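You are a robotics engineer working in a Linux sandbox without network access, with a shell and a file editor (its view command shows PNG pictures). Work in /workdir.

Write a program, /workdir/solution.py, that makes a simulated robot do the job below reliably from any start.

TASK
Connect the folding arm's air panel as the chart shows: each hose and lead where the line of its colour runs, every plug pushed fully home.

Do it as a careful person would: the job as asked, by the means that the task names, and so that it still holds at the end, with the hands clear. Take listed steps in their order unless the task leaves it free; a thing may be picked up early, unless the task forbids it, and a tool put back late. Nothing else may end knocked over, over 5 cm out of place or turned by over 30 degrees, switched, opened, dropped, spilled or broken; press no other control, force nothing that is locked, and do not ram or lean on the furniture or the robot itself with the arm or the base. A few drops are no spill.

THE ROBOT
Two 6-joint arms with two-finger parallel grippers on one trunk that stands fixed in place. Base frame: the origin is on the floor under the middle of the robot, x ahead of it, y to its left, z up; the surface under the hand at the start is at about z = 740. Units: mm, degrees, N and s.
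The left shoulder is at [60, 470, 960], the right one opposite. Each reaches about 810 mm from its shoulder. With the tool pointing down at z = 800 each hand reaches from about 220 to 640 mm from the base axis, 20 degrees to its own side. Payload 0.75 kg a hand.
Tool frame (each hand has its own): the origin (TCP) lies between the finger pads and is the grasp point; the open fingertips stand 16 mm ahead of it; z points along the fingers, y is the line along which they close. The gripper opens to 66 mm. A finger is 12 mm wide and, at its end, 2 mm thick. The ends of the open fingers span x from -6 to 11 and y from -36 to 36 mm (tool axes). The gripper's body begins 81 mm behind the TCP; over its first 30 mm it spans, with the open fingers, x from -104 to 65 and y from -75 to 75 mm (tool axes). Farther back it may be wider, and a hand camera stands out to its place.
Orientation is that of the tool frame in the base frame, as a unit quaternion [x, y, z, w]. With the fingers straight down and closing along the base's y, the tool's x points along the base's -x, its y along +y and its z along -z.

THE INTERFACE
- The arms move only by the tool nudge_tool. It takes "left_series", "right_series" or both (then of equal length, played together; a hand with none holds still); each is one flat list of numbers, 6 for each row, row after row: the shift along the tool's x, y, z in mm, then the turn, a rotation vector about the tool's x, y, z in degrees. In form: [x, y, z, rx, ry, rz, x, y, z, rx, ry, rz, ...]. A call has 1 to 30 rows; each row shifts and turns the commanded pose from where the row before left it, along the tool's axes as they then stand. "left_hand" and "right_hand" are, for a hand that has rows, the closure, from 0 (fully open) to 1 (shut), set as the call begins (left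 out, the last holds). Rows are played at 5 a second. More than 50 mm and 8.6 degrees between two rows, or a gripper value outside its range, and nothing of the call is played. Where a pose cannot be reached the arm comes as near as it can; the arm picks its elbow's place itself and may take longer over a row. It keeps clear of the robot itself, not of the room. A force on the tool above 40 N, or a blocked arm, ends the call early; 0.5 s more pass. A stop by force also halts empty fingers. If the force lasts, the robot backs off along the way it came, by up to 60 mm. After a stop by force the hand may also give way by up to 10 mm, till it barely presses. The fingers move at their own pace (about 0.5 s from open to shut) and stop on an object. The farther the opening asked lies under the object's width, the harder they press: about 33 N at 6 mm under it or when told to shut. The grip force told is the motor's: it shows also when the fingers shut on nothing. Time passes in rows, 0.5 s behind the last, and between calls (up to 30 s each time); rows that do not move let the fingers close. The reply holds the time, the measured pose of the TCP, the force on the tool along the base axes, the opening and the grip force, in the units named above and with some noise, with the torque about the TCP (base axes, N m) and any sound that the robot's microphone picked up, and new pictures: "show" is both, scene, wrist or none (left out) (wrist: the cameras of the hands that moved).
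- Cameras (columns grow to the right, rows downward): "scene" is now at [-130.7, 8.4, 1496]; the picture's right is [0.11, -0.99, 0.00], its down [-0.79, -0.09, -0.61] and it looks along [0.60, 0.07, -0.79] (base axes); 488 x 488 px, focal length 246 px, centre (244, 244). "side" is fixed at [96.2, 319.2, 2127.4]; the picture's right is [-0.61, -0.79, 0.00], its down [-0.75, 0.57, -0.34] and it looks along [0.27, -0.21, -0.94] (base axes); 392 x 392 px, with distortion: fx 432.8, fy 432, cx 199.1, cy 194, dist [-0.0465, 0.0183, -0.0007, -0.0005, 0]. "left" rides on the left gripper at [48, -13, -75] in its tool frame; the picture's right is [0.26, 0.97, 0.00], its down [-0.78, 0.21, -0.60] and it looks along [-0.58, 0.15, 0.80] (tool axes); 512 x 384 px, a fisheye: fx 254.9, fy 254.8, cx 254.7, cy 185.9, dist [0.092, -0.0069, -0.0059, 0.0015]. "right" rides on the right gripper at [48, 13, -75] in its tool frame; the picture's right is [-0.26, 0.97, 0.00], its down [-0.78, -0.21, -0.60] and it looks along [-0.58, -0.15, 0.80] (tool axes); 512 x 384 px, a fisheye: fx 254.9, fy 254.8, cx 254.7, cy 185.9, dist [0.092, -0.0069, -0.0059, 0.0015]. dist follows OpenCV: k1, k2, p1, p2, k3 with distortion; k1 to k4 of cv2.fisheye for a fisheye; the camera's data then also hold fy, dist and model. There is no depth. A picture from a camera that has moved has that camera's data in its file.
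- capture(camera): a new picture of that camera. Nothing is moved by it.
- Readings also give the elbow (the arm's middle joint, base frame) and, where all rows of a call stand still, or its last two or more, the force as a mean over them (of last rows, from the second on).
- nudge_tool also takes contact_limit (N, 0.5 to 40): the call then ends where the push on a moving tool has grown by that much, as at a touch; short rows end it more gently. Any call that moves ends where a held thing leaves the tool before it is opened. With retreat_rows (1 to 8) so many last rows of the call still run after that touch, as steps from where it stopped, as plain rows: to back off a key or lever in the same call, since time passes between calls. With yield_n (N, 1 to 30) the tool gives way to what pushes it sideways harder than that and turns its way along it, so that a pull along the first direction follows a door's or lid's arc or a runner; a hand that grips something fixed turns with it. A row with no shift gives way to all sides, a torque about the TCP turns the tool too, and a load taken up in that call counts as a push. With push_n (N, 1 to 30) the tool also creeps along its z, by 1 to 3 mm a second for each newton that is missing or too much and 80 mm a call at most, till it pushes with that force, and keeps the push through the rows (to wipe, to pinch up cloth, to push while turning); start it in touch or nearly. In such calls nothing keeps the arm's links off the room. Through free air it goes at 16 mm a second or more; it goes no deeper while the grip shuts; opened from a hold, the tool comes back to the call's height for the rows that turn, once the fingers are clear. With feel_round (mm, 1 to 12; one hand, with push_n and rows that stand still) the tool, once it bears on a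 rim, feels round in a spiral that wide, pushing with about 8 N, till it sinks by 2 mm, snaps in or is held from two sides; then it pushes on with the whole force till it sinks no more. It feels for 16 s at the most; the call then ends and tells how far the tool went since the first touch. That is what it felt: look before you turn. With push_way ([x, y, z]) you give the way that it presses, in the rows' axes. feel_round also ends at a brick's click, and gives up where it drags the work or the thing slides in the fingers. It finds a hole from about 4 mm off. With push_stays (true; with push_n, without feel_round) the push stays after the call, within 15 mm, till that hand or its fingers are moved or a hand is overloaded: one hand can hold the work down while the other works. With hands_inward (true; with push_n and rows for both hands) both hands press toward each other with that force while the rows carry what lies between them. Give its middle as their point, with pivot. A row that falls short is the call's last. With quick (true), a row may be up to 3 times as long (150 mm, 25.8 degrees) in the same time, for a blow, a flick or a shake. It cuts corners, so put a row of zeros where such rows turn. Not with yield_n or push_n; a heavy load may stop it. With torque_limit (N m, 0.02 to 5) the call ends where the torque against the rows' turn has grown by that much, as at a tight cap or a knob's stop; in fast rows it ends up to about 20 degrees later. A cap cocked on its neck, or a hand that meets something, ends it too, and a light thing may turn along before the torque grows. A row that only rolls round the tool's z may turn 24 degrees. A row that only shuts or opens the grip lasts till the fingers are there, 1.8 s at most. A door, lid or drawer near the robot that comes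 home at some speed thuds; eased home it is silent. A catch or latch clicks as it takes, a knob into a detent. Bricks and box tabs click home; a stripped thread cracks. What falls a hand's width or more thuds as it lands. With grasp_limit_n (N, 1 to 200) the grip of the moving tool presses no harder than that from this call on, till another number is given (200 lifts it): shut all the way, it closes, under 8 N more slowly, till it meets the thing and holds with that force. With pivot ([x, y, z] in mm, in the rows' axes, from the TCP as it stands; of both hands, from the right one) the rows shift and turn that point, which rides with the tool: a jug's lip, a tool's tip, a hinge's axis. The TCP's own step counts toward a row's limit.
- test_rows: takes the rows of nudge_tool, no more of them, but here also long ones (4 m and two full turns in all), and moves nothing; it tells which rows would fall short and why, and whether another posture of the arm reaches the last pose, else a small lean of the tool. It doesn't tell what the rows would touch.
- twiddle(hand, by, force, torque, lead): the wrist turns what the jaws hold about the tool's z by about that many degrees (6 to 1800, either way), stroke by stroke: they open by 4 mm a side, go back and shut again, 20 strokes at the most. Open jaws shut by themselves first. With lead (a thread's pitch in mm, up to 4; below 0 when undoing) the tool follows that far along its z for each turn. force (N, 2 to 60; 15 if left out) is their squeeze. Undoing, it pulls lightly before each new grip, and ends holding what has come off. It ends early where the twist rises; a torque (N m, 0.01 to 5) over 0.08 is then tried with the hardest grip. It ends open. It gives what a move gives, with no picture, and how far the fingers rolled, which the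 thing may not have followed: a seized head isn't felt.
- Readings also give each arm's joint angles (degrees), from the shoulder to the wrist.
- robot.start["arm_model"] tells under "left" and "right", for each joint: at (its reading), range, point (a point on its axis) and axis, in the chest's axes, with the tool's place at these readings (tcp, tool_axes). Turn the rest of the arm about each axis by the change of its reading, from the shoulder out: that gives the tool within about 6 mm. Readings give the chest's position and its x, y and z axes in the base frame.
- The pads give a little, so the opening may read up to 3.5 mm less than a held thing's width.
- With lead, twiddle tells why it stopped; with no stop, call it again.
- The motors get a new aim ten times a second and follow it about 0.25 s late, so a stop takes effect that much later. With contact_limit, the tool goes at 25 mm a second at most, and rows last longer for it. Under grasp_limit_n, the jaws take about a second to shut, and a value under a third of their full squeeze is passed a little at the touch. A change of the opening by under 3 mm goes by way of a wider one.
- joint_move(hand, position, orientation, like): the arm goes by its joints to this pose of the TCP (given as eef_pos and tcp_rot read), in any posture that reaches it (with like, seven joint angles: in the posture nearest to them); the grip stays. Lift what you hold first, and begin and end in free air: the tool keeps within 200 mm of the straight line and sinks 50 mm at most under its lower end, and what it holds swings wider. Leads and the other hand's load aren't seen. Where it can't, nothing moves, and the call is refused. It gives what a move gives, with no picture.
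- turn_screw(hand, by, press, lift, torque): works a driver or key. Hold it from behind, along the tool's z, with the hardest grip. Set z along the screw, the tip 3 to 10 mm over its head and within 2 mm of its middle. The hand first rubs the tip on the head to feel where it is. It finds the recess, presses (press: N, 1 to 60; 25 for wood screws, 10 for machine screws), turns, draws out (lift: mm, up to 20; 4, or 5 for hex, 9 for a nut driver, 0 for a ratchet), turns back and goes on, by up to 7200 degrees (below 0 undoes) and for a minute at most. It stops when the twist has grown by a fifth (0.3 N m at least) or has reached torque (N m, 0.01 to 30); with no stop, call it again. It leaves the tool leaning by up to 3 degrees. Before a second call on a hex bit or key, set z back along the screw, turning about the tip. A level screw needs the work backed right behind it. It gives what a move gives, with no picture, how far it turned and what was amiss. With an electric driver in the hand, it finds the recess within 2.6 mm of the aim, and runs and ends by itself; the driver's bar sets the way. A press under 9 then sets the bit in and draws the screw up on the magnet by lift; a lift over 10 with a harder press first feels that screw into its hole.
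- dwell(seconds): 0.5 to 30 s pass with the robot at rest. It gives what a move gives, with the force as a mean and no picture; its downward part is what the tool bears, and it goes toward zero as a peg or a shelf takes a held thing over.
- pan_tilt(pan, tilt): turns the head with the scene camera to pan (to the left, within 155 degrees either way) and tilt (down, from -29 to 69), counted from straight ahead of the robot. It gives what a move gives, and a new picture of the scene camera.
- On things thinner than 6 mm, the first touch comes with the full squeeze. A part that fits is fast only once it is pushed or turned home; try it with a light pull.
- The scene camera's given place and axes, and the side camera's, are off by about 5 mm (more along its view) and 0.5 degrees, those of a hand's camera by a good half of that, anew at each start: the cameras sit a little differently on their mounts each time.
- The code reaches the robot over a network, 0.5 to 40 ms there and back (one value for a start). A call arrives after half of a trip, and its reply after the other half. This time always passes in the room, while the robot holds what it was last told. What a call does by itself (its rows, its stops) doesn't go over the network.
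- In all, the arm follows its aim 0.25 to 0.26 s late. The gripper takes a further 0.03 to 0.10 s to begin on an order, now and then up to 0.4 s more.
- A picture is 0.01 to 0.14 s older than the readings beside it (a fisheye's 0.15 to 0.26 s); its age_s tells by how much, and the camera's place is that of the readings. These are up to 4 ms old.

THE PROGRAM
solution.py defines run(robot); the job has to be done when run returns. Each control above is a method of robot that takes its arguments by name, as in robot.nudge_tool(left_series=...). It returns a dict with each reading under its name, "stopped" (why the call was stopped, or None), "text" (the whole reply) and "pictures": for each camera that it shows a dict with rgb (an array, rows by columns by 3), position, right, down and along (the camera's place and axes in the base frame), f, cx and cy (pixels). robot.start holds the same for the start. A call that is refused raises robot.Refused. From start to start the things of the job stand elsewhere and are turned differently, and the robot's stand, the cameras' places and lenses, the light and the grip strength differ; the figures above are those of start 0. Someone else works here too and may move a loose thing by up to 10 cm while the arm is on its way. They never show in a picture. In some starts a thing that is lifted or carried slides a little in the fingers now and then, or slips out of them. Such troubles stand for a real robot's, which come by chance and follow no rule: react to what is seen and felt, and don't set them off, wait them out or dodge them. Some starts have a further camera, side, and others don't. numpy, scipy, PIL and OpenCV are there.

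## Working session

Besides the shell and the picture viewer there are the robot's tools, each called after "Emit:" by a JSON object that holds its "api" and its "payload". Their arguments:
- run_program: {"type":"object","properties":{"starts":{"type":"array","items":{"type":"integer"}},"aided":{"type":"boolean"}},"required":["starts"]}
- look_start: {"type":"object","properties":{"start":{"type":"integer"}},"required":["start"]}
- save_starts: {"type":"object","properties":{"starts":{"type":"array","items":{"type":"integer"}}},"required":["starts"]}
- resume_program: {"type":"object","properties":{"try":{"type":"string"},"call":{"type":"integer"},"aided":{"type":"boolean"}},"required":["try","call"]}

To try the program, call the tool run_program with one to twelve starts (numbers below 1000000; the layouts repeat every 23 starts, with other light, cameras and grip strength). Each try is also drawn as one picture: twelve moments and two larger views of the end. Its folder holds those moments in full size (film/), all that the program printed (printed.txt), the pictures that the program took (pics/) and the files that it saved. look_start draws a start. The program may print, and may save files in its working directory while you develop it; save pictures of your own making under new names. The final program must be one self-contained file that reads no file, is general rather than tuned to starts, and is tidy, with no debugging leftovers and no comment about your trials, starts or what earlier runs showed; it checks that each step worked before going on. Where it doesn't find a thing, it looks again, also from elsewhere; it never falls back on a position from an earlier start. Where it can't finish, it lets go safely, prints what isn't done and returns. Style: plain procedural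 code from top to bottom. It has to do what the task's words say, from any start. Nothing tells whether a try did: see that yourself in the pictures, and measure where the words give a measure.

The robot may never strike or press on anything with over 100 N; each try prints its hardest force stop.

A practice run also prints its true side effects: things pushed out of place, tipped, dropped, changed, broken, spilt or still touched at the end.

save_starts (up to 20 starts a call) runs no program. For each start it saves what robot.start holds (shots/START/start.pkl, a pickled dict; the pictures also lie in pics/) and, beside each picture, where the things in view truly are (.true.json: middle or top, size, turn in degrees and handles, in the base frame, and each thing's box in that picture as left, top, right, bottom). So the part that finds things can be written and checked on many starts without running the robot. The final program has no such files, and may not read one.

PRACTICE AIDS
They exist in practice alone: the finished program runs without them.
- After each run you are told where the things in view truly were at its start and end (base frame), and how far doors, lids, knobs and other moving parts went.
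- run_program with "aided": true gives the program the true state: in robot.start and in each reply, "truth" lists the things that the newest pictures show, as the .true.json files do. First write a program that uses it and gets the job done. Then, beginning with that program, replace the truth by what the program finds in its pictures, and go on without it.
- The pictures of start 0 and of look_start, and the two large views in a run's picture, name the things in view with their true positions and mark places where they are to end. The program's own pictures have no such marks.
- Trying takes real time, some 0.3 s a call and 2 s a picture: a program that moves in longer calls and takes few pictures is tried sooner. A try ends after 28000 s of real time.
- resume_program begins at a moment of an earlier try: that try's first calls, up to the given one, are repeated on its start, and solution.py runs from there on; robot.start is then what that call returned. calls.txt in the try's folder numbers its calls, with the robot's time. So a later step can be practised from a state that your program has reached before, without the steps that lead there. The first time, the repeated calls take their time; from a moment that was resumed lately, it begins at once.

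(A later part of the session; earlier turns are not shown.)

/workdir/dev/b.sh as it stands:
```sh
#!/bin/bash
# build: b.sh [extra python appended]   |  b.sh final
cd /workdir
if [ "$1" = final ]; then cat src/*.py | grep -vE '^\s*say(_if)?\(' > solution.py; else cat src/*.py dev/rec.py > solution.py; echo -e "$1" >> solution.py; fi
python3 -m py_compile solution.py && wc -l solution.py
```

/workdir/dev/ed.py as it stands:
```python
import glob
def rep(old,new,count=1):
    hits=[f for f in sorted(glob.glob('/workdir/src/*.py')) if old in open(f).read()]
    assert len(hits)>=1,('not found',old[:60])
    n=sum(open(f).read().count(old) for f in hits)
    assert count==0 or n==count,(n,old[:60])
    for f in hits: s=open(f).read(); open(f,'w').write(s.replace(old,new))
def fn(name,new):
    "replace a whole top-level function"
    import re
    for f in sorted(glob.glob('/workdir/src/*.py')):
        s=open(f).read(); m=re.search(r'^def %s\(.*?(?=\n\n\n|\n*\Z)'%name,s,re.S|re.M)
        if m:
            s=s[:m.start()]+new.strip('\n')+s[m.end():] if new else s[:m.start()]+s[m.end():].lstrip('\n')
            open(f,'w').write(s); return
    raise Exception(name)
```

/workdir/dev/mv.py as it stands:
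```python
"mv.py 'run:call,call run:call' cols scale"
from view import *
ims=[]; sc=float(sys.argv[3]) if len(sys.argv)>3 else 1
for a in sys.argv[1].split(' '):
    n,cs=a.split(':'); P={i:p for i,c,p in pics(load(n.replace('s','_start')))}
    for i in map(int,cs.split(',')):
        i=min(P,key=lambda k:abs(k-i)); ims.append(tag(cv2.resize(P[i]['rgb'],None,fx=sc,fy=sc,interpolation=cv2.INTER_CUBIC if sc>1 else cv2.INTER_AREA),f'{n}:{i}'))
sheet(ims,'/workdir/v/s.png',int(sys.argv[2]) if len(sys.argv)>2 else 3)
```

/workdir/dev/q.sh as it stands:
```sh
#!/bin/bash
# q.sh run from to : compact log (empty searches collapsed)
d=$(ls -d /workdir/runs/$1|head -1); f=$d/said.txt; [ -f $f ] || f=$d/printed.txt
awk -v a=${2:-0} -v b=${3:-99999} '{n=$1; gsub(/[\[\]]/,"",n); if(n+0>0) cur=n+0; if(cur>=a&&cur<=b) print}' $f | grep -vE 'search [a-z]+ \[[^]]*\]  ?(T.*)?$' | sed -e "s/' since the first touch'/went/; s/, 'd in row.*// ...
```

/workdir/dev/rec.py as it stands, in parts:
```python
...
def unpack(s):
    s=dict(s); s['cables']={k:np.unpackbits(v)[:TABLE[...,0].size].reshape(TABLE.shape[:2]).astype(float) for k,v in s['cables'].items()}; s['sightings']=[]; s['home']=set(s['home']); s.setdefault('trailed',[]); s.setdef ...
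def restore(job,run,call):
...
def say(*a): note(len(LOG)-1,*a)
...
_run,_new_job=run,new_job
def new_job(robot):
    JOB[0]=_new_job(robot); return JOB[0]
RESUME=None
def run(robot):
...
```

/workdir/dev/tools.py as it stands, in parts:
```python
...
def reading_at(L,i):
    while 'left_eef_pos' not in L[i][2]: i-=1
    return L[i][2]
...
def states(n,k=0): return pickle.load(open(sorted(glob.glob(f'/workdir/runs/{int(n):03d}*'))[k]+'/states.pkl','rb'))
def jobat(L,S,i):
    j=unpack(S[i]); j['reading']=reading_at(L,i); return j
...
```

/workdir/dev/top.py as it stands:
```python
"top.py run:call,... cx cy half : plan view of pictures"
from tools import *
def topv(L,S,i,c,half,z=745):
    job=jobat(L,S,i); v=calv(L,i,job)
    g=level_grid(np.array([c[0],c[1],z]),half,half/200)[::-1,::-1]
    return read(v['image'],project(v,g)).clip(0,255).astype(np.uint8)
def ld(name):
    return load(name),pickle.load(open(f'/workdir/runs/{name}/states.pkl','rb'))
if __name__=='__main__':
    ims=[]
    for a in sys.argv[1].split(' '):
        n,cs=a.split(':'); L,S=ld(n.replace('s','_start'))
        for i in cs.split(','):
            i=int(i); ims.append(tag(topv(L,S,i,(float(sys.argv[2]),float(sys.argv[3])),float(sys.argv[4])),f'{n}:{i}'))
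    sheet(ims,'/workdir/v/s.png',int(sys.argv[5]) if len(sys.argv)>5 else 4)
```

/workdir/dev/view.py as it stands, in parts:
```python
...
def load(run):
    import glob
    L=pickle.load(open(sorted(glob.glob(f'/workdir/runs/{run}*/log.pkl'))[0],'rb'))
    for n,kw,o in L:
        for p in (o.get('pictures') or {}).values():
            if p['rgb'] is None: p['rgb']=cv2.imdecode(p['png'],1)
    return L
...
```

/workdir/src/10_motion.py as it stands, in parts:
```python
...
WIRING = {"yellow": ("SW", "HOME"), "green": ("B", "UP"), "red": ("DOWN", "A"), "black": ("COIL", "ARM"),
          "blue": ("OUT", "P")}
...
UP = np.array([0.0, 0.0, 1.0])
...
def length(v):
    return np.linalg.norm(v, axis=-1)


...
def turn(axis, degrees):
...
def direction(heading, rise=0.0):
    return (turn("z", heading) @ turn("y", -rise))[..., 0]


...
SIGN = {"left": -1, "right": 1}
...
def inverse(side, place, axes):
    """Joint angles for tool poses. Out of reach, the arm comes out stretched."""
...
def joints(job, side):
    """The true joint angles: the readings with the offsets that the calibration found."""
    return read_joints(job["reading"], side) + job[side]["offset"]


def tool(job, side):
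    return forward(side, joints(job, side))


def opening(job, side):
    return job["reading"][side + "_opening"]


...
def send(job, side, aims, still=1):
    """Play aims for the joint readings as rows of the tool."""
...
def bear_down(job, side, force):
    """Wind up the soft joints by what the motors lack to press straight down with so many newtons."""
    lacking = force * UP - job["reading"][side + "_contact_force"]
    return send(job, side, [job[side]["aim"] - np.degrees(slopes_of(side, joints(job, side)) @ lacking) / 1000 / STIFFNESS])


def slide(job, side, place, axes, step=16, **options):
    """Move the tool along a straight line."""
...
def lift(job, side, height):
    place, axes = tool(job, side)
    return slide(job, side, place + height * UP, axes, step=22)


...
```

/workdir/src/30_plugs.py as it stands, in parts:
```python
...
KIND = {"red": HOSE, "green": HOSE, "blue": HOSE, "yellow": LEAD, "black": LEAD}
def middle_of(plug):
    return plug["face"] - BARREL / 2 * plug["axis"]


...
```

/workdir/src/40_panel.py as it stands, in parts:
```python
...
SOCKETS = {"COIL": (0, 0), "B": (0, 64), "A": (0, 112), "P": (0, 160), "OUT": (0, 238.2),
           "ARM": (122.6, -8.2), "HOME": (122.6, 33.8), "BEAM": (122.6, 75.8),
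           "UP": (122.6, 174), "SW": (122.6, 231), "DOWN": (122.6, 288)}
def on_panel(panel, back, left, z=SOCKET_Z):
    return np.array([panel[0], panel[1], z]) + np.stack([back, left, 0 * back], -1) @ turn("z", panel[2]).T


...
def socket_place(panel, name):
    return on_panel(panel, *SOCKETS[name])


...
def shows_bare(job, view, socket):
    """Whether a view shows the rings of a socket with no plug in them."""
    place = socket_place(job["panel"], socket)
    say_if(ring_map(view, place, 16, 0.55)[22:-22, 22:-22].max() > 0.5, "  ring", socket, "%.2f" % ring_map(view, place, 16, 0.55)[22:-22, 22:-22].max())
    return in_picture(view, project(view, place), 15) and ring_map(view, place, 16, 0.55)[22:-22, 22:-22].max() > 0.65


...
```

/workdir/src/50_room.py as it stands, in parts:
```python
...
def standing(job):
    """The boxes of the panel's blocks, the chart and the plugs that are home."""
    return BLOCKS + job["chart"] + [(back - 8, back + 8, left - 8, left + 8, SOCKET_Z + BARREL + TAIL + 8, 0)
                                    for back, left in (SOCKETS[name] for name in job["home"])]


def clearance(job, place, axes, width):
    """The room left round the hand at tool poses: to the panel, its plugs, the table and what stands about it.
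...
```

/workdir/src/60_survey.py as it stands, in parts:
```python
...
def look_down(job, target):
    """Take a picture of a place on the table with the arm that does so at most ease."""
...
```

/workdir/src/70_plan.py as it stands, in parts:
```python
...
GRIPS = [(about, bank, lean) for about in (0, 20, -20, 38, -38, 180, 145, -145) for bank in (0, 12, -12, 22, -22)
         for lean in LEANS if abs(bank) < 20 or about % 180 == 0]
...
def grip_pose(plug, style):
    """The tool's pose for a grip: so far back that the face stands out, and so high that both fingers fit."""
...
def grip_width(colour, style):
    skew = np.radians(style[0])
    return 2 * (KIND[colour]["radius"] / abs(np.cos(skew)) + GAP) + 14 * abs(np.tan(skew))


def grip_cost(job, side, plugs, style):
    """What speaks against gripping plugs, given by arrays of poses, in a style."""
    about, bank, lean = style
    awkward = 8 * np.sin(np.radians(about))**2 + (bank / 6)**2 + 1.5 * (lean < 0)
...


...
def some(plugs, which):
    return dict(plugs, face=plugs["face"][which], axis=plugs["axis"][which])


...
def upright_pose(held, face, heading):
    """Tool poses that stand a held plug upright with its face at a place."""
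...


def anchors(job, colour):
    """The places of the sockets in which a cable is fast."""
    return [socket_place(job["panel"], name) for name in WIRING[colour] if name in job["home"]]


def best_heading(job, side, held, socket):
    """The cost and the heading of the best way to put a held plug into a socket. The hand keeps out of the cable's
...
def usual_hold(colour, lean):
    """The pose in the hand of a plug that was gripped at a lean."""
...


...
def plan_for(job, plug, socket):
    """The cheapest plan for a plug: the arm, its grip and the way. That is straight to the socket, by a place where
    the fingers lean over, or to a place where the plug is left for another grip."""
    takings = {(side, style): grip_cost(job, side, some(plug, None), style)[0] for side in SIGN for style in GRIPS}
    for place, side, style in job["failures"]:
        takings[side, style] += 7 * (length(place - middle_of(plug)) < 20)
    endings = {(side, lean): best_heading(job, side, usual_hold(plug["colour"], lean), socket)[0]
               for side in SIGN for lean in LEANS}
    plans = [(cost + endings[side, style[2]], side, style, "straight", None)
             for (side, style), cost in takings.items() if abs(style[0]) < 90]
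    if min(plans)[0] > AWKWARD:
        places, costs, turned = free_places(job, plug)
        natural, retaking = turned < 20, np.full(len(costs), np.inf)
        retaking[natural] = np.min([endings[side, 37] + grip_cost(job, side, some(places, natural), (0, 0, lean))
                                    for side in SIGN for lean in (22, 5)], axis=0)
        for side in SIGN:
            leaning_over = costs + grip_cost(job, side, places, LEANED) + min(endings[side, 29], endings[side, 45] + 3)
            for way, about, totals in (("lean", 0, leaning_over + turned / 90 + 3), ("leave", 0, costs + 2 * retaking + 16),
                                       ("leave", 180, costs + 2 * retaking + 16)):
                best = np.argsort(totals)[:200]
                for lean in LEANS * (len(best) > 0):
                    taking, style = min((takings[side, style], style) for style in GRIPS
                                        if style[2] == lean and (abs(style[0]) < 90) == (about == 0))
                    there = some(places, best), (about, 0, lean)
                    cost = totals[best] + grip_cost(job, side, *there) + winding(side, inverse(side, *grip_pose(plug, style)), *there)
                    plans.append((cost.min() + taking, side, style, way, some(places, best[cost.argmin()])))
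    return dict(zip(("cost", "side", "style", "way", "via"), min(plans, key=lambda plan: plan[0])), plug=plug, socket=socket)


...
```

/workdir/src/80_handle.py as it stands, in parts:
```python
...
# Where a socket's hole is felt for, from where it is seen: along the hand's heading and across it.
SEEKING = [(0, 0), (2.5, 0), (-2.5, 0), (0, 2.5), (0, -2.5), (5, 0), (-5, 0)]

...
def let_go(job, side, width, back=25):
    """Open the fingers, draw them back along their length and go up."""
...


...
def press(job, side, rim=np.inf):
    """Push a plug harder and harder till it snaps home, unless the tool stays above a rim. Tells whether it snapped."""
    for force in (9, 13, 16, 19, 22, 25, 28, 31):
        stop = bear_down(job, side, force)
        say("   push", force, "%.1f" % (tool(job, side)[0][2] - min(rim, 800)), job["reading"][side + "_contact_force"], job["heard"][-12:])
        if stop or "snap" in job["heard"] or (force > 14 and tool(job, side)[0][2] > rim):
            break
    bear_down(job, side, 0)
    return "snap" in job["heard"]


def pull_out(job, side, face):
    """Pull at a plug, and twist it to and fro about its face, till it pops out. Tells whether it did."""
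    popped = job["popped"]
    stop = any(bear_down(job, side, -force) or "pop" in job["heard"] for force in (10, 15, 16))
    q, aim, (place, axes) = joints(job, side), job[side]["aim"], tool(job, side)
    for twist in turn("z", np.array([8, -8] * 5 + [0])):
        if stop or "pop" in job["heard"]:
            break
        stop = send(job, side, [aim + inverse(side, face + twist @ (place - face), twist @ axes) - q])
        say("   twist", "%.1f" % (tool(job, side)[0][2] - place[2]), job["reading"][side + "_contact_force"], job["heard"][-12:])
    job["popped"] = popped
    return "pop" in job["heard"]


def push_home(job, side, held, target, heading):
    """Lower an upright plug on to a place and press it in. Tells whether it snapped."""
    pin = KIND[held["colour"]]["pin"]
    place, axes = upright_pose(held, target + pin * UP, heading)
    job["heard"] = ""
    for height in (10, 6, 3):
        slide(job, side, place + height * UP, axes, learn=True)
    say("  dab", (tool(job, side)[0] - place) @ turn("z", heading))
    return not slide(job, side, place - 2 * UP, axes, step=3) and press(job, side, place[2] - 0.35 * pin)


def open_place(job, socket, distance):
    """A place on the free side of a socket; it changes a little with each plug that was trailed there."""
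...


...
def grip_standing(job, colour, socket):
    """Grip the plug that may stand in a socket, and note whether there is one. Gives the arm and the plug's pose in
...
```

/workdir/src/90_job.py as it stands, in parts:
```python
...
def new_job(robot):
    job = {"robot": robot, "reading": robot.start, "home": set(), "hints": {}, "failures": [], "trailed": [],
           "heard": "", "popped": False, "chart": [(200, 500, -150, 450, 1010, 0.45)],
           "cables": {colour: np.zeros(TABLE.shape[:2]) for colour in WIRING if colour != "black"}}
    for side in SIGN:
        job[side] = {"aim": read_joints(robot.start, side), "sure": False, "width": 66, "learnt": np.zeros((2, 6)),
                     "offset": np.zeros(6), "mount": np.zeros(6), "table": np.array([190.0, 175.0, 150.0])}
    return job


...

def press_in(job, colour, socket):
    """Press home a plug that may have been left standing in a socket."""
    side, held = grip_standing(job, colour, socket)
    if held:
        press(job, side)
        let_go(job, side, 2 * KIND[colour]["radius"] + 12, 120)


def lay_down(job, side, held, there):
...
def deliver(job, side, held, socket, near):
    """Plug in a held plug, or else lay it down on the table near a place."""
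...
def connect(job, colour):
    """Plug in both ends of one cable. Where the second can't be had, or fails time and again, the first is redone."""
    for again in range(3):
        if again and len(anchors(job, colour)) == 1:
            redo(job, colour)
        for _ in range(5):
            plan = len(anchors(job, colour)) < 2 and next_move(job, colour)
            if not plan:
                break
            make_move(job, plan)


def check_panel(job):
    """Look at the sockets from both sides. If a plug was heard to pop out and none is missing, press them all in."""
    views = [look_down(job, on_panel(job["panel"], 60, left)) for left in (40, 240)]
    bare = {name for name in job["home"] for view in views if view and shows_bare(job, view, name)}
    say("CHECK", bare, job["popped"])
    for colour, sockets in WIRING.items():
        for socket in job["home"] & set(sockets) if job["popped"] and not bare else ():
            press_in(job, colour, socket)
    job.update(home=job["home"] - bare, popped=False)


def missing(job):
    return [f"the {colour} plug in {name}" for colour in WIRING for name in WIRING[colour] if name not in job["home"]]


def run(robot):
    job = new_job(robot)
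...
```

View /workdir/v/s.png

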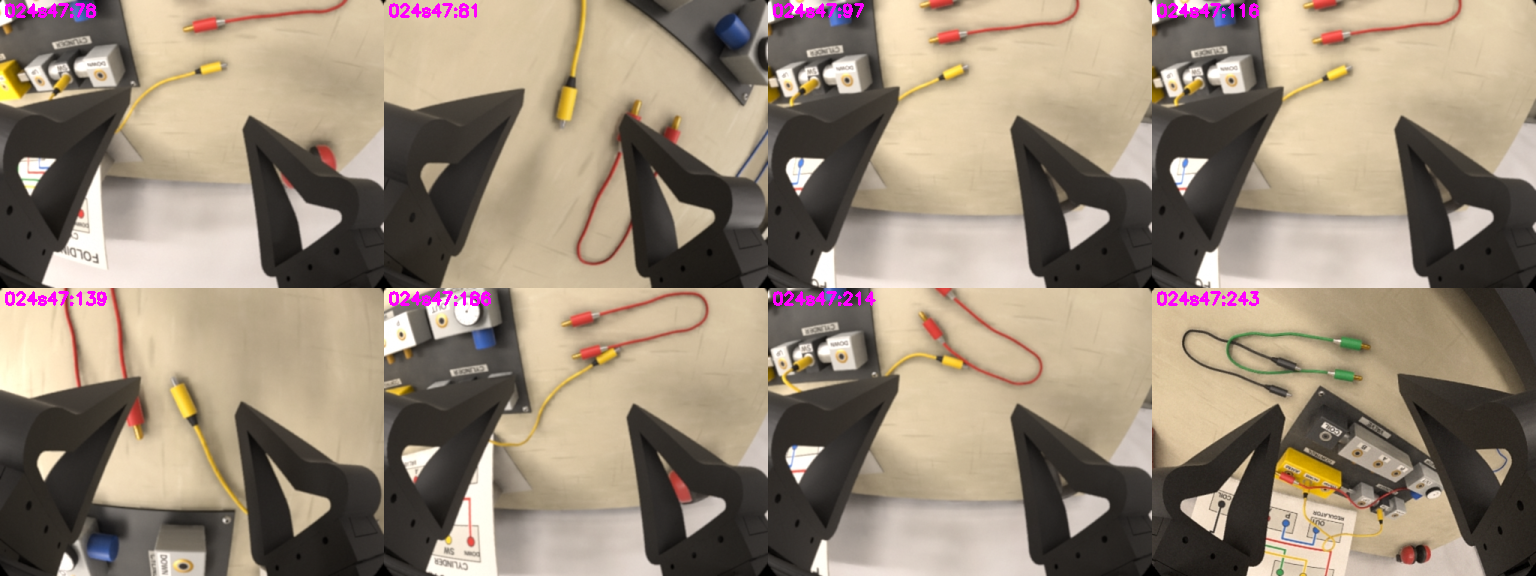

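```bash
cd /workdir/dev; python3 mv.py "024s47:202,216,218,224,226" 3 0.8; cat > t45.py <<'EOF'
from top import *
np.set_printoptions(precision=1,suppress=True,linewidth=170)
L,S=ld('024_start47'); job=jobat(L,S,118)
print([j['range'] for j in L[0][2]['arm_model']['left']['joints']] if 'joints' in L[0][2]['arm_model']['left'] else L[0][2]['arm_model']['left'])
ax=direction(115.0); plug=dict(colour='yellow',axis=ax,face=np.array([589.4,344.1,747.0])+12*ax)
for st in GRIPS:
    if st[1]==0 and abs(st[0])<90 or st==(-38,12,37):
        p,a=grip_pose(plug,st); print(st,inverse('left',p,a).round(),inverse('left',p+70*UP,a).round()[[2,4,5]],'room %.0f'%clearance(job,p,a,grip_width('yellow',st)),'%.1f'%grip_cost(job,'left',some(plug,None),st)[0])
EOF
python3 t45.py | cut -c1-330
```

```text
{'at': [49.69, 4.59, 0.0, 78.06, 0.01, 97.96, 49.61], 'range': [[-175.0, 175.0], [-104.0, 70.0], [0.0, 0.0], [2.0, 178.0], [-175.0, 175.0], [-105.0, 126.0], [-175.0, 175.0]], 'point': [[60.0, 470.0, -48.0], [60.0, 470.0, 0.0], [60.0, 470.0, 0.0], [113.9, 406.4, 294.3], [242.3, 255.2, 319.8], [306.4, 179.5, 332.6], [305.7, 180.4,
(0, 0, 45) [ 24.  84.  12. -31. 117. -47.] [ 12. 122. -51.] room 10 inf
(0, 0, 37) [ 23.  83.  12. -26. 112. -46.] [ 12. 118. -50.] room 10 inf
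(0, 0, 29) [ 21.  81.  12. -21. 108. -46.] [ 12. 114. -49.] room 21 inf
(0, 0, 22) [ 20.  73.  26. -16.  96. -45.] [ 23. 104. -47.] room 34 inf
(0, 0, 5) [ 15.  57.  56.  -4.  70. -48.] [ 54.  78. -49.] room 68 1.6
(0, 0, -10) [ 11.  50.  71.  10.  54. -60.] [ 69.  62. -58.] room 79 2.3
(20, 0, 45) [ 20.  84.  12. -21. 125. -30.] [ 12. 130. -33.] room 4 inf
(20, 0, 37) [ 20.  82.  12. -17. 119. -29.] [ 12. 125. -31.] room 8 inf
(20, 0, 29) [ 19.  81.  12. -14. 113. -29.] [ 12. 119. -30.] room 14 inf
(20, 0, 22) [ 18.  80.  12. -10. 107. -29.] [ 12. 114. -30.] room 21 inf
(20, 0, 5) [ 15.  58.  54.  -3.  72. -29.] [ 52.  80. -30.] room 47 2.7
(20, 0, -10) [ 12.  49.  74.   7.  49. -37.] [ 73.  58. -36.] room 78 3.1
(-20, 0, 45) [ 27.  85.  12. -39. 107. -62.] [ 12. 112. -66.] room -29 inf
(-20, 0, 37) [ 25.  77.  23. -32.  99. -59.] [ 25. 104. -62.] room -8 inf
(-20, 0, 29) [ 23.  69.  38. -25.  89. -58.] [ 37.  95. -61.] room 12 inf
(-20, 0, 22) [ 21.  64.  46. -20.  81. -59.] [ 44.  89. -61.] room 29 4.3
(-20, 0, 5) [ 16.  56.  59.  -5.  67. -67.] [ 57.  75. -68.] room 67 2.3
(-20, 0, -10) [ 10.  52.  66.  11.  59. -80.] [ 65.  67. -79.] room 69 3.4
(38, 0, 45) [ 17.  84.  12.  -9. 128. -13.] [ 12. 134. -14.] room -22 inf
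(38, 0, 37) [ 16.  82.  12.  -8. 122. -13.] [ 12. 128. -14.] room -17 inf
(38, 0, 29) [ 16.  81.  12.  -6. 115. -12.] [ 12. 122. -13.] room -9 inf
(38, 0, 22) [ 16.  80.  12.  -5. 109. -12.] [ 12. 116. -13.] room -0 inf
(38, 0, 5) [ 14.  59.  53.  -1.  73. -12.] [ 51.  81. -12.] room 32 5.0
(38, 0, -10) [ 13.  48.  76.   3.  47. -16.] [ 74.  56. -15.] room 70 5.2
(-38, 0, 45) [ 29.  67.  49. -43.  83. -61.] [ 51.  87. -65.] room -29 inf
(-38, 0, 37) [ 27.  63.  53. -37.  77. -64.] [ 54.  83. -68.] room -8 inf
(-38, 0, 29) [ 24.  60.  56. -30.  73. -67.] [ 56.  79. -71.] room 12 6.3
(-38, 0, 22) [ 22.  57.  58. -23.  70. -72.] [ 57.  77. -75.] room 29 4.7
(-38, 0, 5) [ 16.  54.  61.  -6.  65. -85.] [ 60.  73. -86.] room 69 4.2
(-38, 0, -10) [ 10.  55.  61.  11.  65. -98.] [ 60.  73. -96.] room 64 5.7
(-38, 12, 37) [ 24.  68.  38. -27.  88. -78.] [ 38.  95. -81.] room 11 inf
```

View /workdir/v/s.png

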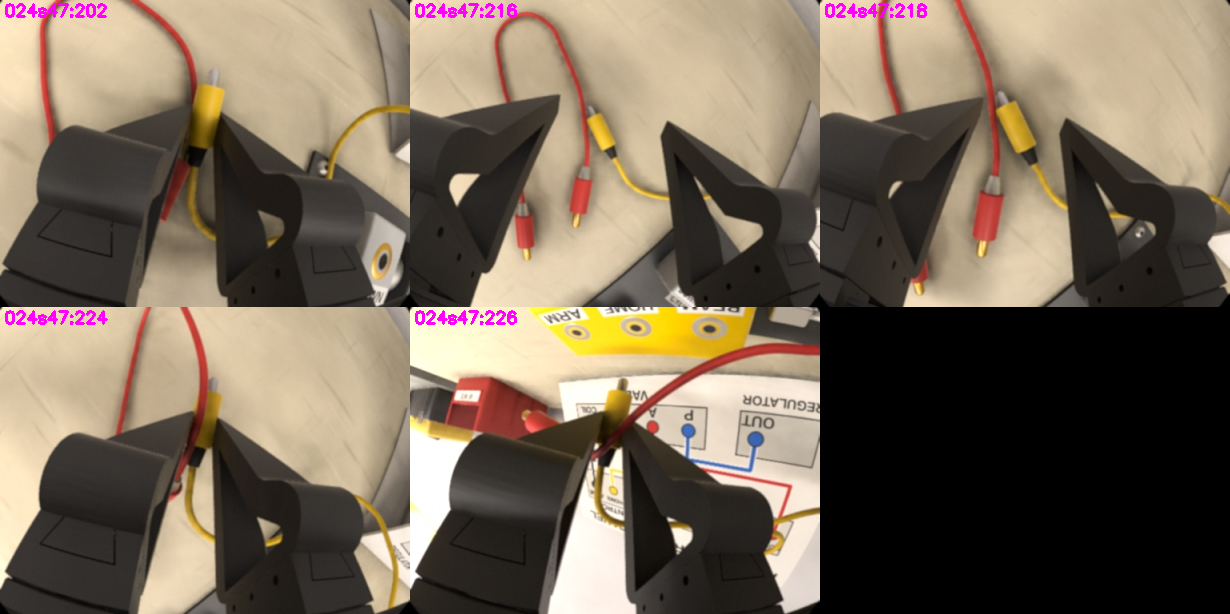

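```bash
cd /workdir/dev; cat > t46.py <<'EOF'
from top import *
for run,i in (('024_start47',118),('024_start46',90),('021_start15',90),('024_start58',90)):
    L,S=ld(run); job=jobat(L,S,i); print(run,job['panel'].round(),job['home'])
    for side in SIGN: print(side,' '.join('%d:%.0f/%.0f'%(lean,*best_heading(job,side,usual_hold('yellow',lean),'HOME')) for lean in range(53,12,-4)))
    for lean in (53,45,37,29):
        h=usual_hold('yellow',lean); H=np.array([-44.,-36,-28,-20]); p,a=upright_pose(h,socket_place(job['panel'],'HOME'),H)
        print('  ',lean,'elbow',inverse('left',p,a)[:,2].round(),inverse('left',p+70*UP,a)[:,2].round(),'pitch',inverse('left',p,a)[:,4].round(),'room',clearance(job,p,a,23).round())
EOF
python3 t46.py; grep -h "plug in HOME" ../runs/02[14]_*/said.txt | awk '{print $5,$7,$8}' | tr '\n' ';'
```

```text
024_start47 [458. -94.  -1.] {'SW'}
left 53:inf/-180 49:inf/-180 45:inf/-180 41:inf/-180 37:7/-44 33:8/-36 29:inf/-180 25:inf/-180 21:inf/-180 17:inf/-180 13:inf/-180
right 53:2/12 49:1/8 45:1/8 41:2/4 37:2/4 33:3/4 29:3/64 25:4/60 21:5/60 17:7/60 13:inf/64
   53 elbow [12. 12. 12. 12.] [12. 12. 12. 12.] pitch [54. 54. 56. 59.] room [41. 41. 41. 41.]
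   45 elbow [31. 28. 14. 12.] [27. 23. 12. 12.] pitch [34. 37. 47. 52.] room [38. 36. 36. 36.]
   37 elbow [46. 44. 39. 28.] [45. 43. 38. 27.] pitch [17. 21. 28. 39.] room [22. 21. 21. 21.]
   29 elbow [54. 52. 47. 39.] [55. 53. 49. 41.] pitch [ 3. 12. 21. 32.] room [7. 5. 5. 5.]
024_start46 [459. -38.   0.] {'SW'}
left 53:3/-32 49:3/-28 45:3/-24 41:3/-20 37:3/-16 33:4/-16 29:8/-16 25:10/-56 21:12/-52 17:14/-52 13:inf/-52
right 53:3/36 49:2/28 45:2/20 41:3/16 37:3/16 33:4/16 29:4/64 25:5/64 21:6/60 17:7/60 13:inf/60
   53 elbow [46. 46. 43. 38.] [42. 42. 39. 33.] pitch [36. 37. 40. 46.] room [41. 41. 41. 41.]
   45 elbow [58. 58. 55. 51.] [56. 56. 54. 49.] pitch [20. 22. 26. 33.] room [38. 36. 36. 36.]
   37 elbow [66. 66. 63. 59.] [66. 65. 63. 59.] pitch [ 6.  9. 17. 26.] room [23. 21. 21. 21.]
   29 elbow [72. 71. 69. 64.] [73. 72. 70. 66.] pitch [ 8. 10. 17. 26.] room [8. 5. 5. 5.]
021_start15 [ 455. -187.    0.] {'SW'}
left 53:inf/-180 49:inf/-180 45:inf/-180 41:inf/-180 37:inf/-180 33:inf/-180 29:inf/-180 25:inf/-180 21:inf/-180 17:inf/-180 13:inf/-180
right 53:1/-8 49:1/-8 45:1/-8 41:1/-8 37:1/-8 33:3/-8 29:2/60 25:3/60 21:4/60 17:6/60 13:inf/64
   53 elbow [12. 12. 12. 12.] [12. 12. 12. 12.] pitch [54. 55. 58. 61.] room [41. 41. 41. 41.]
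   45 elbow [12. 12. 12. 12.] [12. 12. 12. 12.] pitch [44. 47. 50. 54.] room [38. 36. 36. 36.]
   37 elbow [12. 12. 12. 12.] [12. 12. 12. 12.] pitch [35. 38. 42. 48.] room [23. 21. 21. 21.]
   29 elbow [12. 12. 12. 12.] [12. 12. 12. 12.] pitch [25. 29. 36. 43.] room [8. 5. 5. 5.]
024_start58 [448. -92.  -0.] {'SW'}
left 53:inf/-180 49:inf/-180 45:inf/-180 41:5/-32 37:5/-28 33:6/-28 29:9/-28 25:15/-60 21:15/-56 17:17/-52 13:inf/-52
right 53:2/12 49:1/8 45:1/4 41:1/4 37:2/4 33:3/4 29:3/64 25:4/60 21:5/60 17:6/64 13:inf/64
   53 elbow [12. 12. 12. 12.] [12. 12. 12. 12.] pitch [54. 55. 57. 60.] room [41. 41. 41. 41.]
   45 elbow [40. 38. 33. 19.] [38. 36. 29. 12.] pitch [29. 32. 38. 49.] room [38. 36. 36. 36.]
   37 elbow [52. 50. 46. 38.] [52. 50. 46. 38.] pitch [13. 18. 26. 36.] room [23. 21. 21. 21.]
   29 elbow [59. 57. 53. 46.] [60. 59. 55. 48.] pitch [ 2. 12. 21. 31.] room [8. 5. 5. 5.]
left 7.9 -28.0;right 1.2 -8.0;left inf -180.0;left 6.0 -28.0;left 8.7 -28.0;left 7.2 -16.0;right 1.7 -8.0;left 7.7 -32.0;left 6.8 -32.0;left 7.9 -24.0;left 9.5 -28.0;left 6.8 -16.0;left inf -180.0;left 5.5 -32.0;left 10.1 -28.0;left 9.8 -32.0;left 9.3 -28.0;left 8.7 -32.0;left inf -180.0;left 14.1 -60.0;left 9.0 -28.0;left 7.7 -32.0;left 9.2 -28.0;left 8.9 -24.0;left 5.1 -32.0;
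```

```bash
cd /workdir/dev; cat > ps.sh <<'EOF'
#!/bin/bash
# ps.sh run socket : pushes at a socket
/workdir/dev/q.sh $1 0 9999 200 | awk -v s="plug in $2 " 'index($0,s){on=1} on&&/search|STANDING/{on=0} on' | grep -E "dab|push|held|socket|plug in" | sed -E 's/ None t.*//; s/ T[0-9]+,-?[0-9]+,(79[5-9]|800)\/[0-4] / /' | awk '/push/{printf " %s@%s",$3,$4; next}/held/{printf "\n%s a%s y%s %s %s",$1,$10,$8,$11,$13; next}/socket|dab/{$1="";printf "%s",$0; next}{printf "\n%s",$0}' | cut -c1-190; echo
EOF
chmod +x ps.sh; for s in 49 50 58; do ./ps.sh 024_start$s ARM; done; ./ps.sh 024_start58 DOWN; ./ps.sh 024_start64 A; python3 - <<'EOF'
import re,subprocess
out=[]
for s,k in ((49,'ARM'),(50,'ARM'),(58,'ARM'),(58,'DOWN'),(64,'A')):
    t=subprocess.run(['./ps.sh','024_start%d'%s,k],capture_output=True,text=True).stdout
    c=[l.split()[0] for l in t.split('\n') if 'dab' in l][:2]; out.append('024s%d:%s'%(s,','.join(c)))
subprocess.run(['python3','mv.py',' '.join(out),'4','0.75'])
EOF
```

```text
274 plug in ARM right cost 1.8 64.0
276 a53.9 y-0.6 s0.77 T582,-94,845/1 socket [-0.4 0.3 -1.4] 3 True
278 a59.1 y-0.5 s0.54 T581,-93,819/0 socket [-1.2 0.8 -1.5] 2 False dab [-0.4 -0.3 3.4] 9@17.8 13@17.8 16@17.9
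289 a57.7 y-0.6 s0.56 T579,-95,810/4 socket [-1.4 -0.3 -1.6] 1 False dab [-0.8 -0.7 3.9] 9@18.0 13@18.0 16@17.9
300 a54.1 y-0.7 s0.62 T580,-96,819/3 socket [-1.6 -0.4 -1.5] 2 True dab [-1.3 2.6 1. ] 9@14.3 13@13.6 16@10.1


279 plug in ARM right cost 1.7 64.0
281 a53.6 y-0.1 s0.62 T581,-98,847/1 socket [-0.1 -0.5 -0.4] 1 False
283 a52.6 y0.2 s0.57 T582,-96,823/0 socket [-1.5 0.7 -0.8] 2 True dab [0. 0.1 2.5] 9@14.4 13@13.3 16@12.4 19@11.8 22@11.6 25@11.5 28@11.4 31@11.2
299 a49.4 y0.1 s0.63 T579,-97,814/1 socket [-1.5 0.4 -0.4] 2 True dab [0. 0.5 1.8] 9@17.8 13@17.9 16@17.6
310 a50.2 y0.1 s0.70 T579,-97,822/1 socket [-1.7 0.3 -0.5] 3 True dab [ 0.2 -1.6 3.5] 9@15.9 13@13.4 16@12.7 19@8.6


338 plug in ARM right cost 1.1 68.0
340 a52.0 y0.8 s0.63 T580,-94,847/5 socket [ 0. -0.2 -1.6] 3 True
342 a56.0 y1.0 s0.60 T581,-95,817/1 socket [-0.7 -0.3 -0.6] 1 False dab [ 0. -0.2 3.4] 9@15.0 13@15.0 16@14.7
353 a52.4 y0.9 s0.68 T580,-95,812/2 socket [ 0. -0. 0.] 0 False dab [-0.1 1. 1.7] 9@15.8 13@15.5 16@15.4
364 a52.4 y0.6 s0.69 T581,-93,818/1 socket [-0.5 -0.3 -0.5] 1 False dab [0.6 0.3 4.2] 9@12.5 13@11.3 16@6.7


214 plug in DOWN left cost 1.8 8.0
219 a46.5 y0.2 s0.70 T579,201,853/0 socket [ 0. -0. 0.] 0 False
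221 a47.0 y0.1 s0.73 T581,202,826/1 socket [-1.8 -1.5 -1. ] 1 True dab [-0.1 -0. 2.4] 9@19.0 13@18.9 16@18.9
232 a46.6 y-0.2 s0.74 T578,202,818/1 socket [-1.1 -0. -0.6] 1 True dab [-0.7 0.1 2.4] 9@19.4 13@19.2 16@19.0
243 a46.7 y-0.3 s0.78 T578,201,821/1 socket [-1.7 -1.4 -1. ] 1 True dab [ 0.3 -0.3 3.3] 9@19.3 13@19.2 16@19.2
254 a46.5 y0.0 s0.75 T578,200,823/0 socket [-0.9 -1.3 -0.6] 1 True dab [-1.1 -0.1 1.5] 9@16.8 13@11.4 16@10.2 19@6.2


225 plug in A left cost 1.2 -8.0
227 a54.3 y-0.1 s0.67 T457,19,853/1 socket [0.2 0.1 0.7] 5 True
229 a54.5 y0.2 s0.68 T458,22,826/1 socket [-0.3 2. -1.8] 5 True dab [-0.1 -1.2 3.9] 9@21.4 13@21.5 16@21.4
240 a54.0 y0.1 s0.67 T459,25,823/1 socket [-0.2 1.9 -0.1] 4 True dab [-0.1 1.7 3.6] 9@21.7 13@21.5 16@21.5
251 a54.0 y0.1 s0.72 T457,23,825/0 socket [-0.3 1.9 -0.2] 4 True dab [0.1 0.1 3.2] 9@17.8 13@14.2 16@11.7 19@7.8
```

View /workdir/v/s.png

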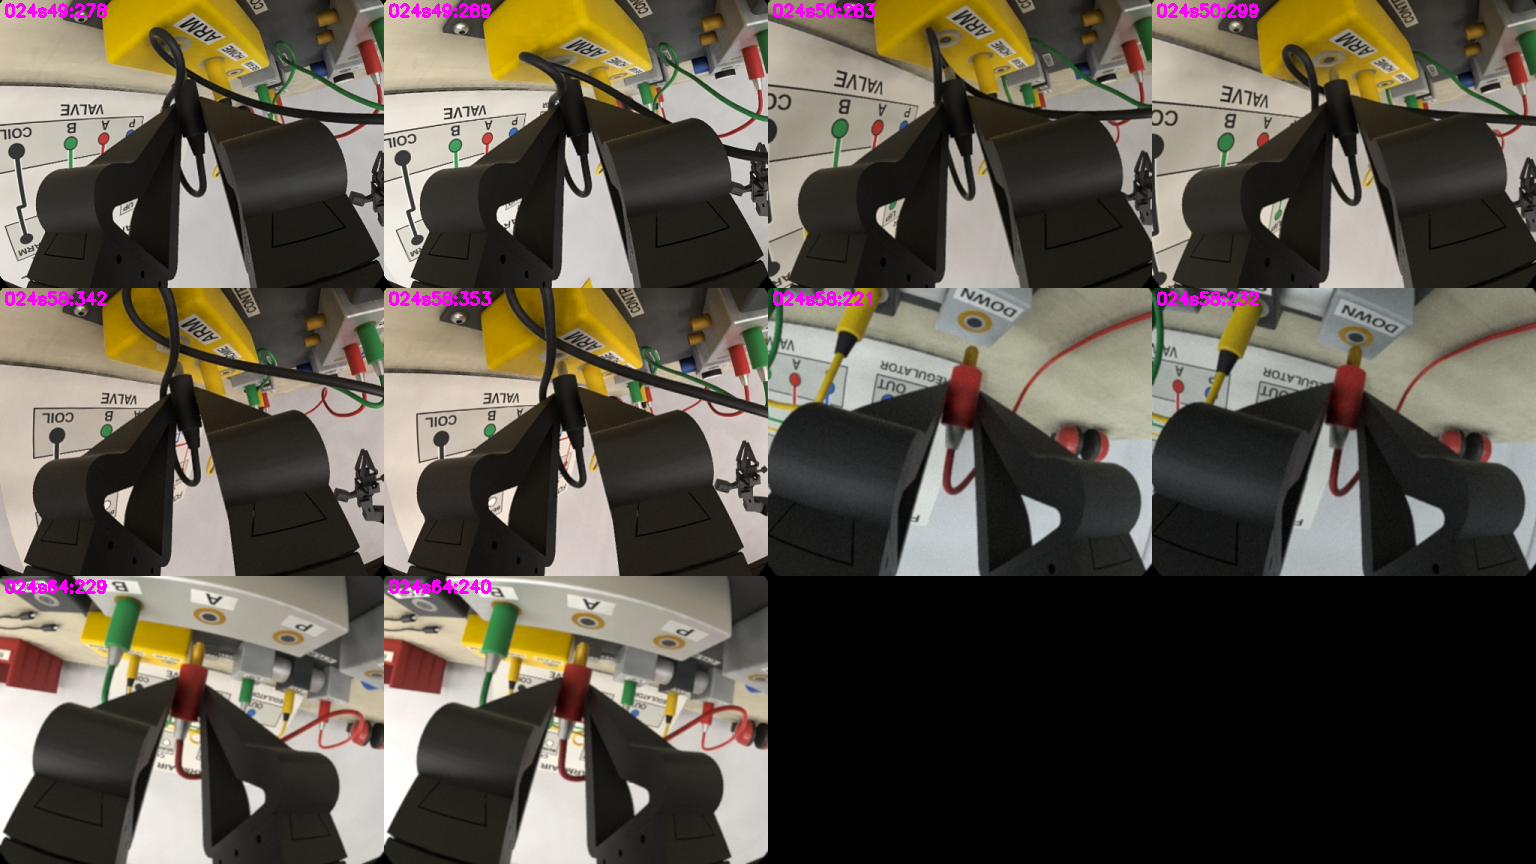

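```bash
cd /workdir/dev; cat > t47.py <<'EOF'
from top import *
import re
from collections import defaultdict
R=[]
for d in sorted(glob.glob('/workdir/runs/021_*')+glob.glob('/workdir/runs/024_*')):
    L=pickle.load(open(d+'/log.pkl','rb')); S=pickle.load(open(d+'/states.pkl','rb')); k=0
    for l in open(d+'/said.txt'):
        m=re.match(r'\d+  plug in (\w+) (\w+) cost \S+ (\S+)',l)
        if m: sock,side,hd,k=m[1],m[2],float(m[3]),0
        m=re.match(r'\d+   held along (\S+) perp (\S+) y (\S+) a (\S+)',l)
        if m: al,pe,y,a=map(float,m.groups()); p=np.array([np.sin(np.radians(a)),0,np.cos(np.radians(a))]); face=al*p+pe*np.cross([0,1,0],p)+[0,y,0]
        m=re.match(r'(\d+)   dab \[(.*)\]',l)
        if m: i0=int(m[1]); dab=np.array(m[2].split(),float); off=np.r_[SEEKING[k],0]; k+=1
        m=re.match(r'(\d+)    push.*snap',l)
        if m:
            i=int(m[1]); T=lambda j:tool(dict(S[i0],reading=reading_at(L,j)),side)
            tip=lambda j:T(j)[0]+T(j)[1]@face
            R.append((sock,side,k,*((tip(i+1)-tip(i0))@turn('z',hd)+dab+off)[:2],a))
for sock in SOCKETS:
    A=np.array([r[2:] for r in R if r[0]==sock])
    if len(A): print(sock,len(A),'first',(A[:,0]==1).sum(),'mean',A[:,1:3].mean(0).round(1),'sd',A[:,1:3].std(0).round(1),'later',A[A[:,0]>1][:,:3].round(1).tolist())
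EOF
python3 t47.py
```

```text
COIL 22 first 21 mean [-0.1  0.1] sd [0.9 0.4] later [[2.0, -0.4, -0.0]]
B 22 first 21 mean [-0.6  0.5] sd [0.7 0.4] later [[2.0, 0.2, 0.1]]
A 21 first 19 mean [-1.   0.3] sd [0.6 0.3] later [[3.0, -1.9, 0.2], [3.0, -1.5, 0.4]]
P 22 first 22 mean [-0.9  0. ] sd [0.8 0.5] later []
OUT 22 first 22 mean [-0.4 -0.1] sd [0.6 0.4] later []
ARM 22 first 16 mean [-1.5  0.5] sd [0.8 0.5] later [[3.0, -3.4, 0.1], [3.0, -2.0, 0.2], [3.0, -1.7, 0.4], [3.0, -2.9, -0.3], [3.0, -0.8, 0.0], [3.0, -2.3, 1.3]]
HOME 22 first 22 mean [-1.4  0.3] sd [0.6 0.6] later []
UP 21 first 21 mean [-1.7  0.2] sd [0.7 0.7] later []
SW 24 first 24 mean [-0.7 -0.1] sd [0.9 0.4] later []
DOWN 25 first 23 mean [-1.2  0. ] sd [1.2 0.5] later [[3.0, -5.3, -0.3], [4.0, -1.9, 0.7]]
```

```bash
cd /workdir/dev; cat > e.py <<'EOF'
from ed import *
rep('SEEKING = [(0, 0), (2.5, 0), (-2.5, 0), (0, 2.5), (0, -2.5), (5, 0), (-5, 0)]','SEEKING = [(-1, 0), (-3.2, 0), (1.2, 0), (-1, 2.4), (-1, -2.4), (-5.5, 0), (3.5, 0)]')
rep('(9, 13, 16, 19, 22, 25, 28, 31)','(9, 13, 16, 19, 22, 25, 28)')
rep('min(endings[side, 29], endings[side, 45] + 3)','min(endings[side, 29], endings[side, 37] + 2, endings[side, 45] + 3)')
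rep('''        for side in SIGN:
            leaning_over =''','''        leaving = costs + 2 * retaking + 16 + 30 * (length(middle_of(places) - middle_of(plug)) < 60)
        for side in SIGN:
            leaning_over =''')
rep('''("lean", 0, leaning_over + turned / 90 + 3), ("leave", 0, costs + 2 * retaking + 16),
                                       ("leave", 180, costs + 2 * retaking + 16)):''','''("lean", 0, leaning_over + turned / 90 + 3), ("leave", 0, leaving), ("leave", 180, leaving)):''')
rep('''    return not slide(job, side, place - 2 * UP, axes, step=3) and press(job, side, place[2] - 0.35 * pin)
''','''    if not slide(job, side, place - 2 * UP, axes, step=3):
        press(job, side, place[2] - 0.35 * pin)
    return "snap" in job["heard"]
''')
fn('pull_out','''
def pull_out(job, side, face):
    """Pull at a plug, and twist it to and fro about its face, till it comes out. Tells whether it did."""
    popped, low = job["popped"], tool(job, side)[0][2]

    def is_out():
        return "pop" in job["heard"] or tool(job, side)[0][2] > low + 12

    stop = any(bear_down(job, side, -force) or is_out() for force in (10, 15, 16))
    q, aim, (place, axes) = joints(job, side), job[side]["aim"], tool(job, side)
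    for twist in turn("z", np.array([8, -8] * 5 + [0])):
        stop = stop or send(job, side, [aim + inverse(side, face + twist @ (place - face), twist @ axes) - q]) or is_out()
    say("   pulled", "%.1f" % (tool(job, side)[0][2] - low), job["reading"][side + "_contact_force"], job["heard"][-12:])
    job["popped"] = popped
    return is_out()
''')
rep('job["home"]','job["plugged"]',0)
rep('''    without = dict(job, home=job["plugged"] - {socket})''','''    without = dict(job, plugged=job["plugged"].keys() - {socket})''')
rep('''            job.update(home=job["plugged"] | {socket}, heard="")
''','''            job["plugged"].setdefault(socket, False)
            job["heard"] = ""
''')
rep('''    job["plugged"].discard(socket)
    let_go(job, side, width, 90)''','''    job["plugged"].pop(socket, None)
    let_go(job, side, width, 90)''')
rep('"home": set(),','"plugged": {},')
rep('''def new_job(robot):
''','''def new_job(robot):
    """All that is known as the work goes on. "plugged" tells, for each socket with a plug in it, whether that snapped."""
''')
fn('press_in','''
def press_in(job, colour, socket):
    """Press home a plug that may have been left standing in a socket."""
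    side, held = grip_standing(job, colour, socket)
    if held:
        job["plugged"][socket] |= press(job, side)
        let_go(job, side, 2 * KIND[colour]["radius"] + 12, 120)
''')
rep('''        job["plugged"].add(socket)''','''        job["plugged"][socket] = True''')
fn('redo','''
def redo(job, colour, socket):
    """Pull out a plug and put it in again. A cable's only plug is trailed anew, which moves its other end."""
    side, held = grip_standing(job, colour, socket)
    if held and pull_out(job, side, socket_place(job["panel"], socket)):
        say("REDO", colour, socket, job["heard"][-20:], opening(job, side))
        del job["plugged"][socket]
        lift(job, side, 50)
        deliver(job, side, held, socket, {"colour": colour, "face": open_place(job, socket, 170), "axis": direction(0.0)})
    elif held:
        job["plugged"][socket] |= press(job, side)
        let_go(job, side, 2 * KIND[colour]["radius"] + 12, 120)
''')
rep('''        if again and len(anchors(job, colour)) == 1:
            redo(job, colour)''','''        if again and len(anchors(job, colour)) == 1:
            redo(job, colour, *job["plugged"].keys() & WIRING[colour])''')
fn('check_panel','''
def check_panel(job):
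    """Look at the sockets from both sides for missing plugs, and see to those that never snapped. If a plug was heard
    to pop out and none is missing, press them all in."""
    views = [look_down(job, on_panel(job["panel"], 60, left)) for left in (40, 240)]
    bare = [name for name in job["plugged"] if any(view and shows_bare(job, view, name) for view in views)]
    say("CHECK", set(bare), job["popped"], [name for name in job["plugged"] if not job["plugged"][name]])
    in_doubt = job["popped"] and not bare
    job.update(plugged={name: snapped for name, snapped in job["plugged"].items() if name not in bare}, popped=False)
    for colour, sockets in WIRING.items():
        for socket in sockets:
            if socket in job["plugged"] and (in_doubt or not job["plugged"][socket]):
                press_in(job, colour, socket)
            if socket in job["plugged"] and not job["plugged"][socket]:
                redo(job, colour, socket)
''')
rep('for name in WIRING[colour] if name not in job["plugged"]]\n\n\ndef run','for name in WIRING[colour] if not job["plugged"].get(name)]\n\n\ndef run')
rep('the chart and the plugs that are home.','the chart and the plugs in their sockets.')
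EOF
python3 e.py; sed -i "s/s\['home'\]=set(s\['home'\]);/s.setdefault('plugged',{k:True for k in s.get('home',())});/" rec.py; grep -n '"home"\|home=' ../src/*.py; ./b.sh "
def exp(job):
    job['plugged']['UP']=False; check_panel(job); say(missing(job)); redo(job,'red','A'); say(missing(job))
RESUME=('024_start47',644,exp)"; sed -n '643,648p' ../runs/024_start47/calls.txt
```

```text
1587 solution.py
643 906.4 s nudge_tool
644 907.7 s nudge_tool
645 911.8 s nudge_tool
646 912.5 s joint_move
647 916.0 s nudge_tool
648 916.1 s capture
```

Emit:
{"api": "resume_program", "payload": {"try": "024_start47", "call": 644, "aided": true}}

```text
start 47: the program ran to its end; ended at 968 s after 44 calls; force stops 1, the hardest at 40 N; side effects: none; picture: runs/025_start47/film.png
truly, at the start (base frame, mm): blue hose middle [316.0, 298.0, 743.0]; blue hose plug middle [294.0, 188.0, 747.0], turned 175.0 degrees; blue hose plug middle [341.0, 189.0, 747.0], turned 176.0 degrees; red hose middle [484.0, 438.0, 743.0]; red hose plug middle [486.0, 326.0, 747.0], turned 21.0 degrees; red hose plug middle [533.0, 337.0, 747.0], turned 22.0 degrees; green hose middle [401.0, -220.0, 744.0]; green hose plug middle [326.0, -134.0, 747.0], turned 27.0 degrees; green hose plug middle [370.0, -114.0, 747.0], turned 46.0 degrees; black lead middle [450.0, -296.0, 743.0]; black lead plug middle [405.0, -195.0, 746.0], turned 18.0 degrees; black lead plug middle [452.0, -186.0, 746.0], turned 32.0 degrees; yellow lead middle [628.0, 387.0, 743.0]; yellow lead plug middle [661.0, 281.0, 746.0], turned 167.0 degrees; yellow lead plug middle [702.0, 305.0, 746.0], turned 137.0 degrees
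truly, at the end (base frame, mm): blue hose middle [518.0, 115.0, 849.0]; blue hose plug middle [458.0, 72.0, 796.0], turned 117.0 degrees; blue hose plug middle [458.0, 150.0, 797.0], turned -168.0 degrees; red hose middle [529.0, 128.0, 822.0]; red hose plug middle [580.0, 200.0, 796.0], turned -36.0 degrees; red hose plug middle [458.0, 24.0, 796.0], turned -172.0 degrees; green hose middle [537.0, 22.0, 805.0]; green hose plug middle [458.0, -24.0, 796.0], turned 104.0 degrees; green hose plug middle [580.0, 85.0, 796.0], turned -147.0 degrees; black lead middle [555.0, -81.0, 859.0]; black lead plug middle [580.0, -96.0, 798.0], turned 106.0 degrees; black lead plug middle [457.0, -88.0, 799.0], turned -4.0 degrees; yellow lead middle [614.0, 43.0, 853.0]; yellow lead plug middle [580.0, -54.0, 798.0], turned 120.0 degrees; yellow lead plug middle [580.0, 143.0, 798.0], turned -179.0 degrees
real 49 sim 968.4 1, the hardest at 40 N
```

```bash
cd /workdir/dev; ./q.sh 025_start47 0 999 170 | grep -vE "settle" | awk '/push/{printf "%s@%s ",$3,$4; next}{print ""; print}' | cut -c1-130 | grep .
```

```text
8 ring ARM 0.53
8 CHECK set() False ['UP']
8 STANDING green UP left -16.0 6.0 T458,-24,796/0 T579,86,800/2
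13 gripped 14.1 F[-7. 5. 4.]
9@11.5 
 [15] None {'heard': 'snap'}
13@8.9 
19 []
19 STANDING red A left 0.0 1.3 T580,200,796/1 T458,24,796/1
24 gripped 13.7 F[-6. 8. 3.]
 [28] None {'heard': 'pop'}
28 pulled 40.7 [-3.9, 7.8, 0.7] pop
28 REDO red A pop 13.7
29 plug in A left cost 1.2 0.0
31 held along 27.1 perp -7.0 y -0.2 a 47.1 s0.68 o13.7 T458,23,850/2
31 socket [0.1 0.7 0.1] 1 True
33 held along 26.7 perp -6.7 y -0.3 a 47.2 s0.73 o13.7 T458,24,826/0
33 socket [ 0.6 0.6 -0.5] 2 True
36 dab [ 0.2 -0.7 3.5]
9@18.6 13@16.4 
 [40] None {'heard': 'snap'}
16@11.4 
44 []
```

```bash
cd /workdir; mkdir -p old/v10; cp src/*.py old/v10/; dev/b.sh
```

```text
1584 solution.py
```

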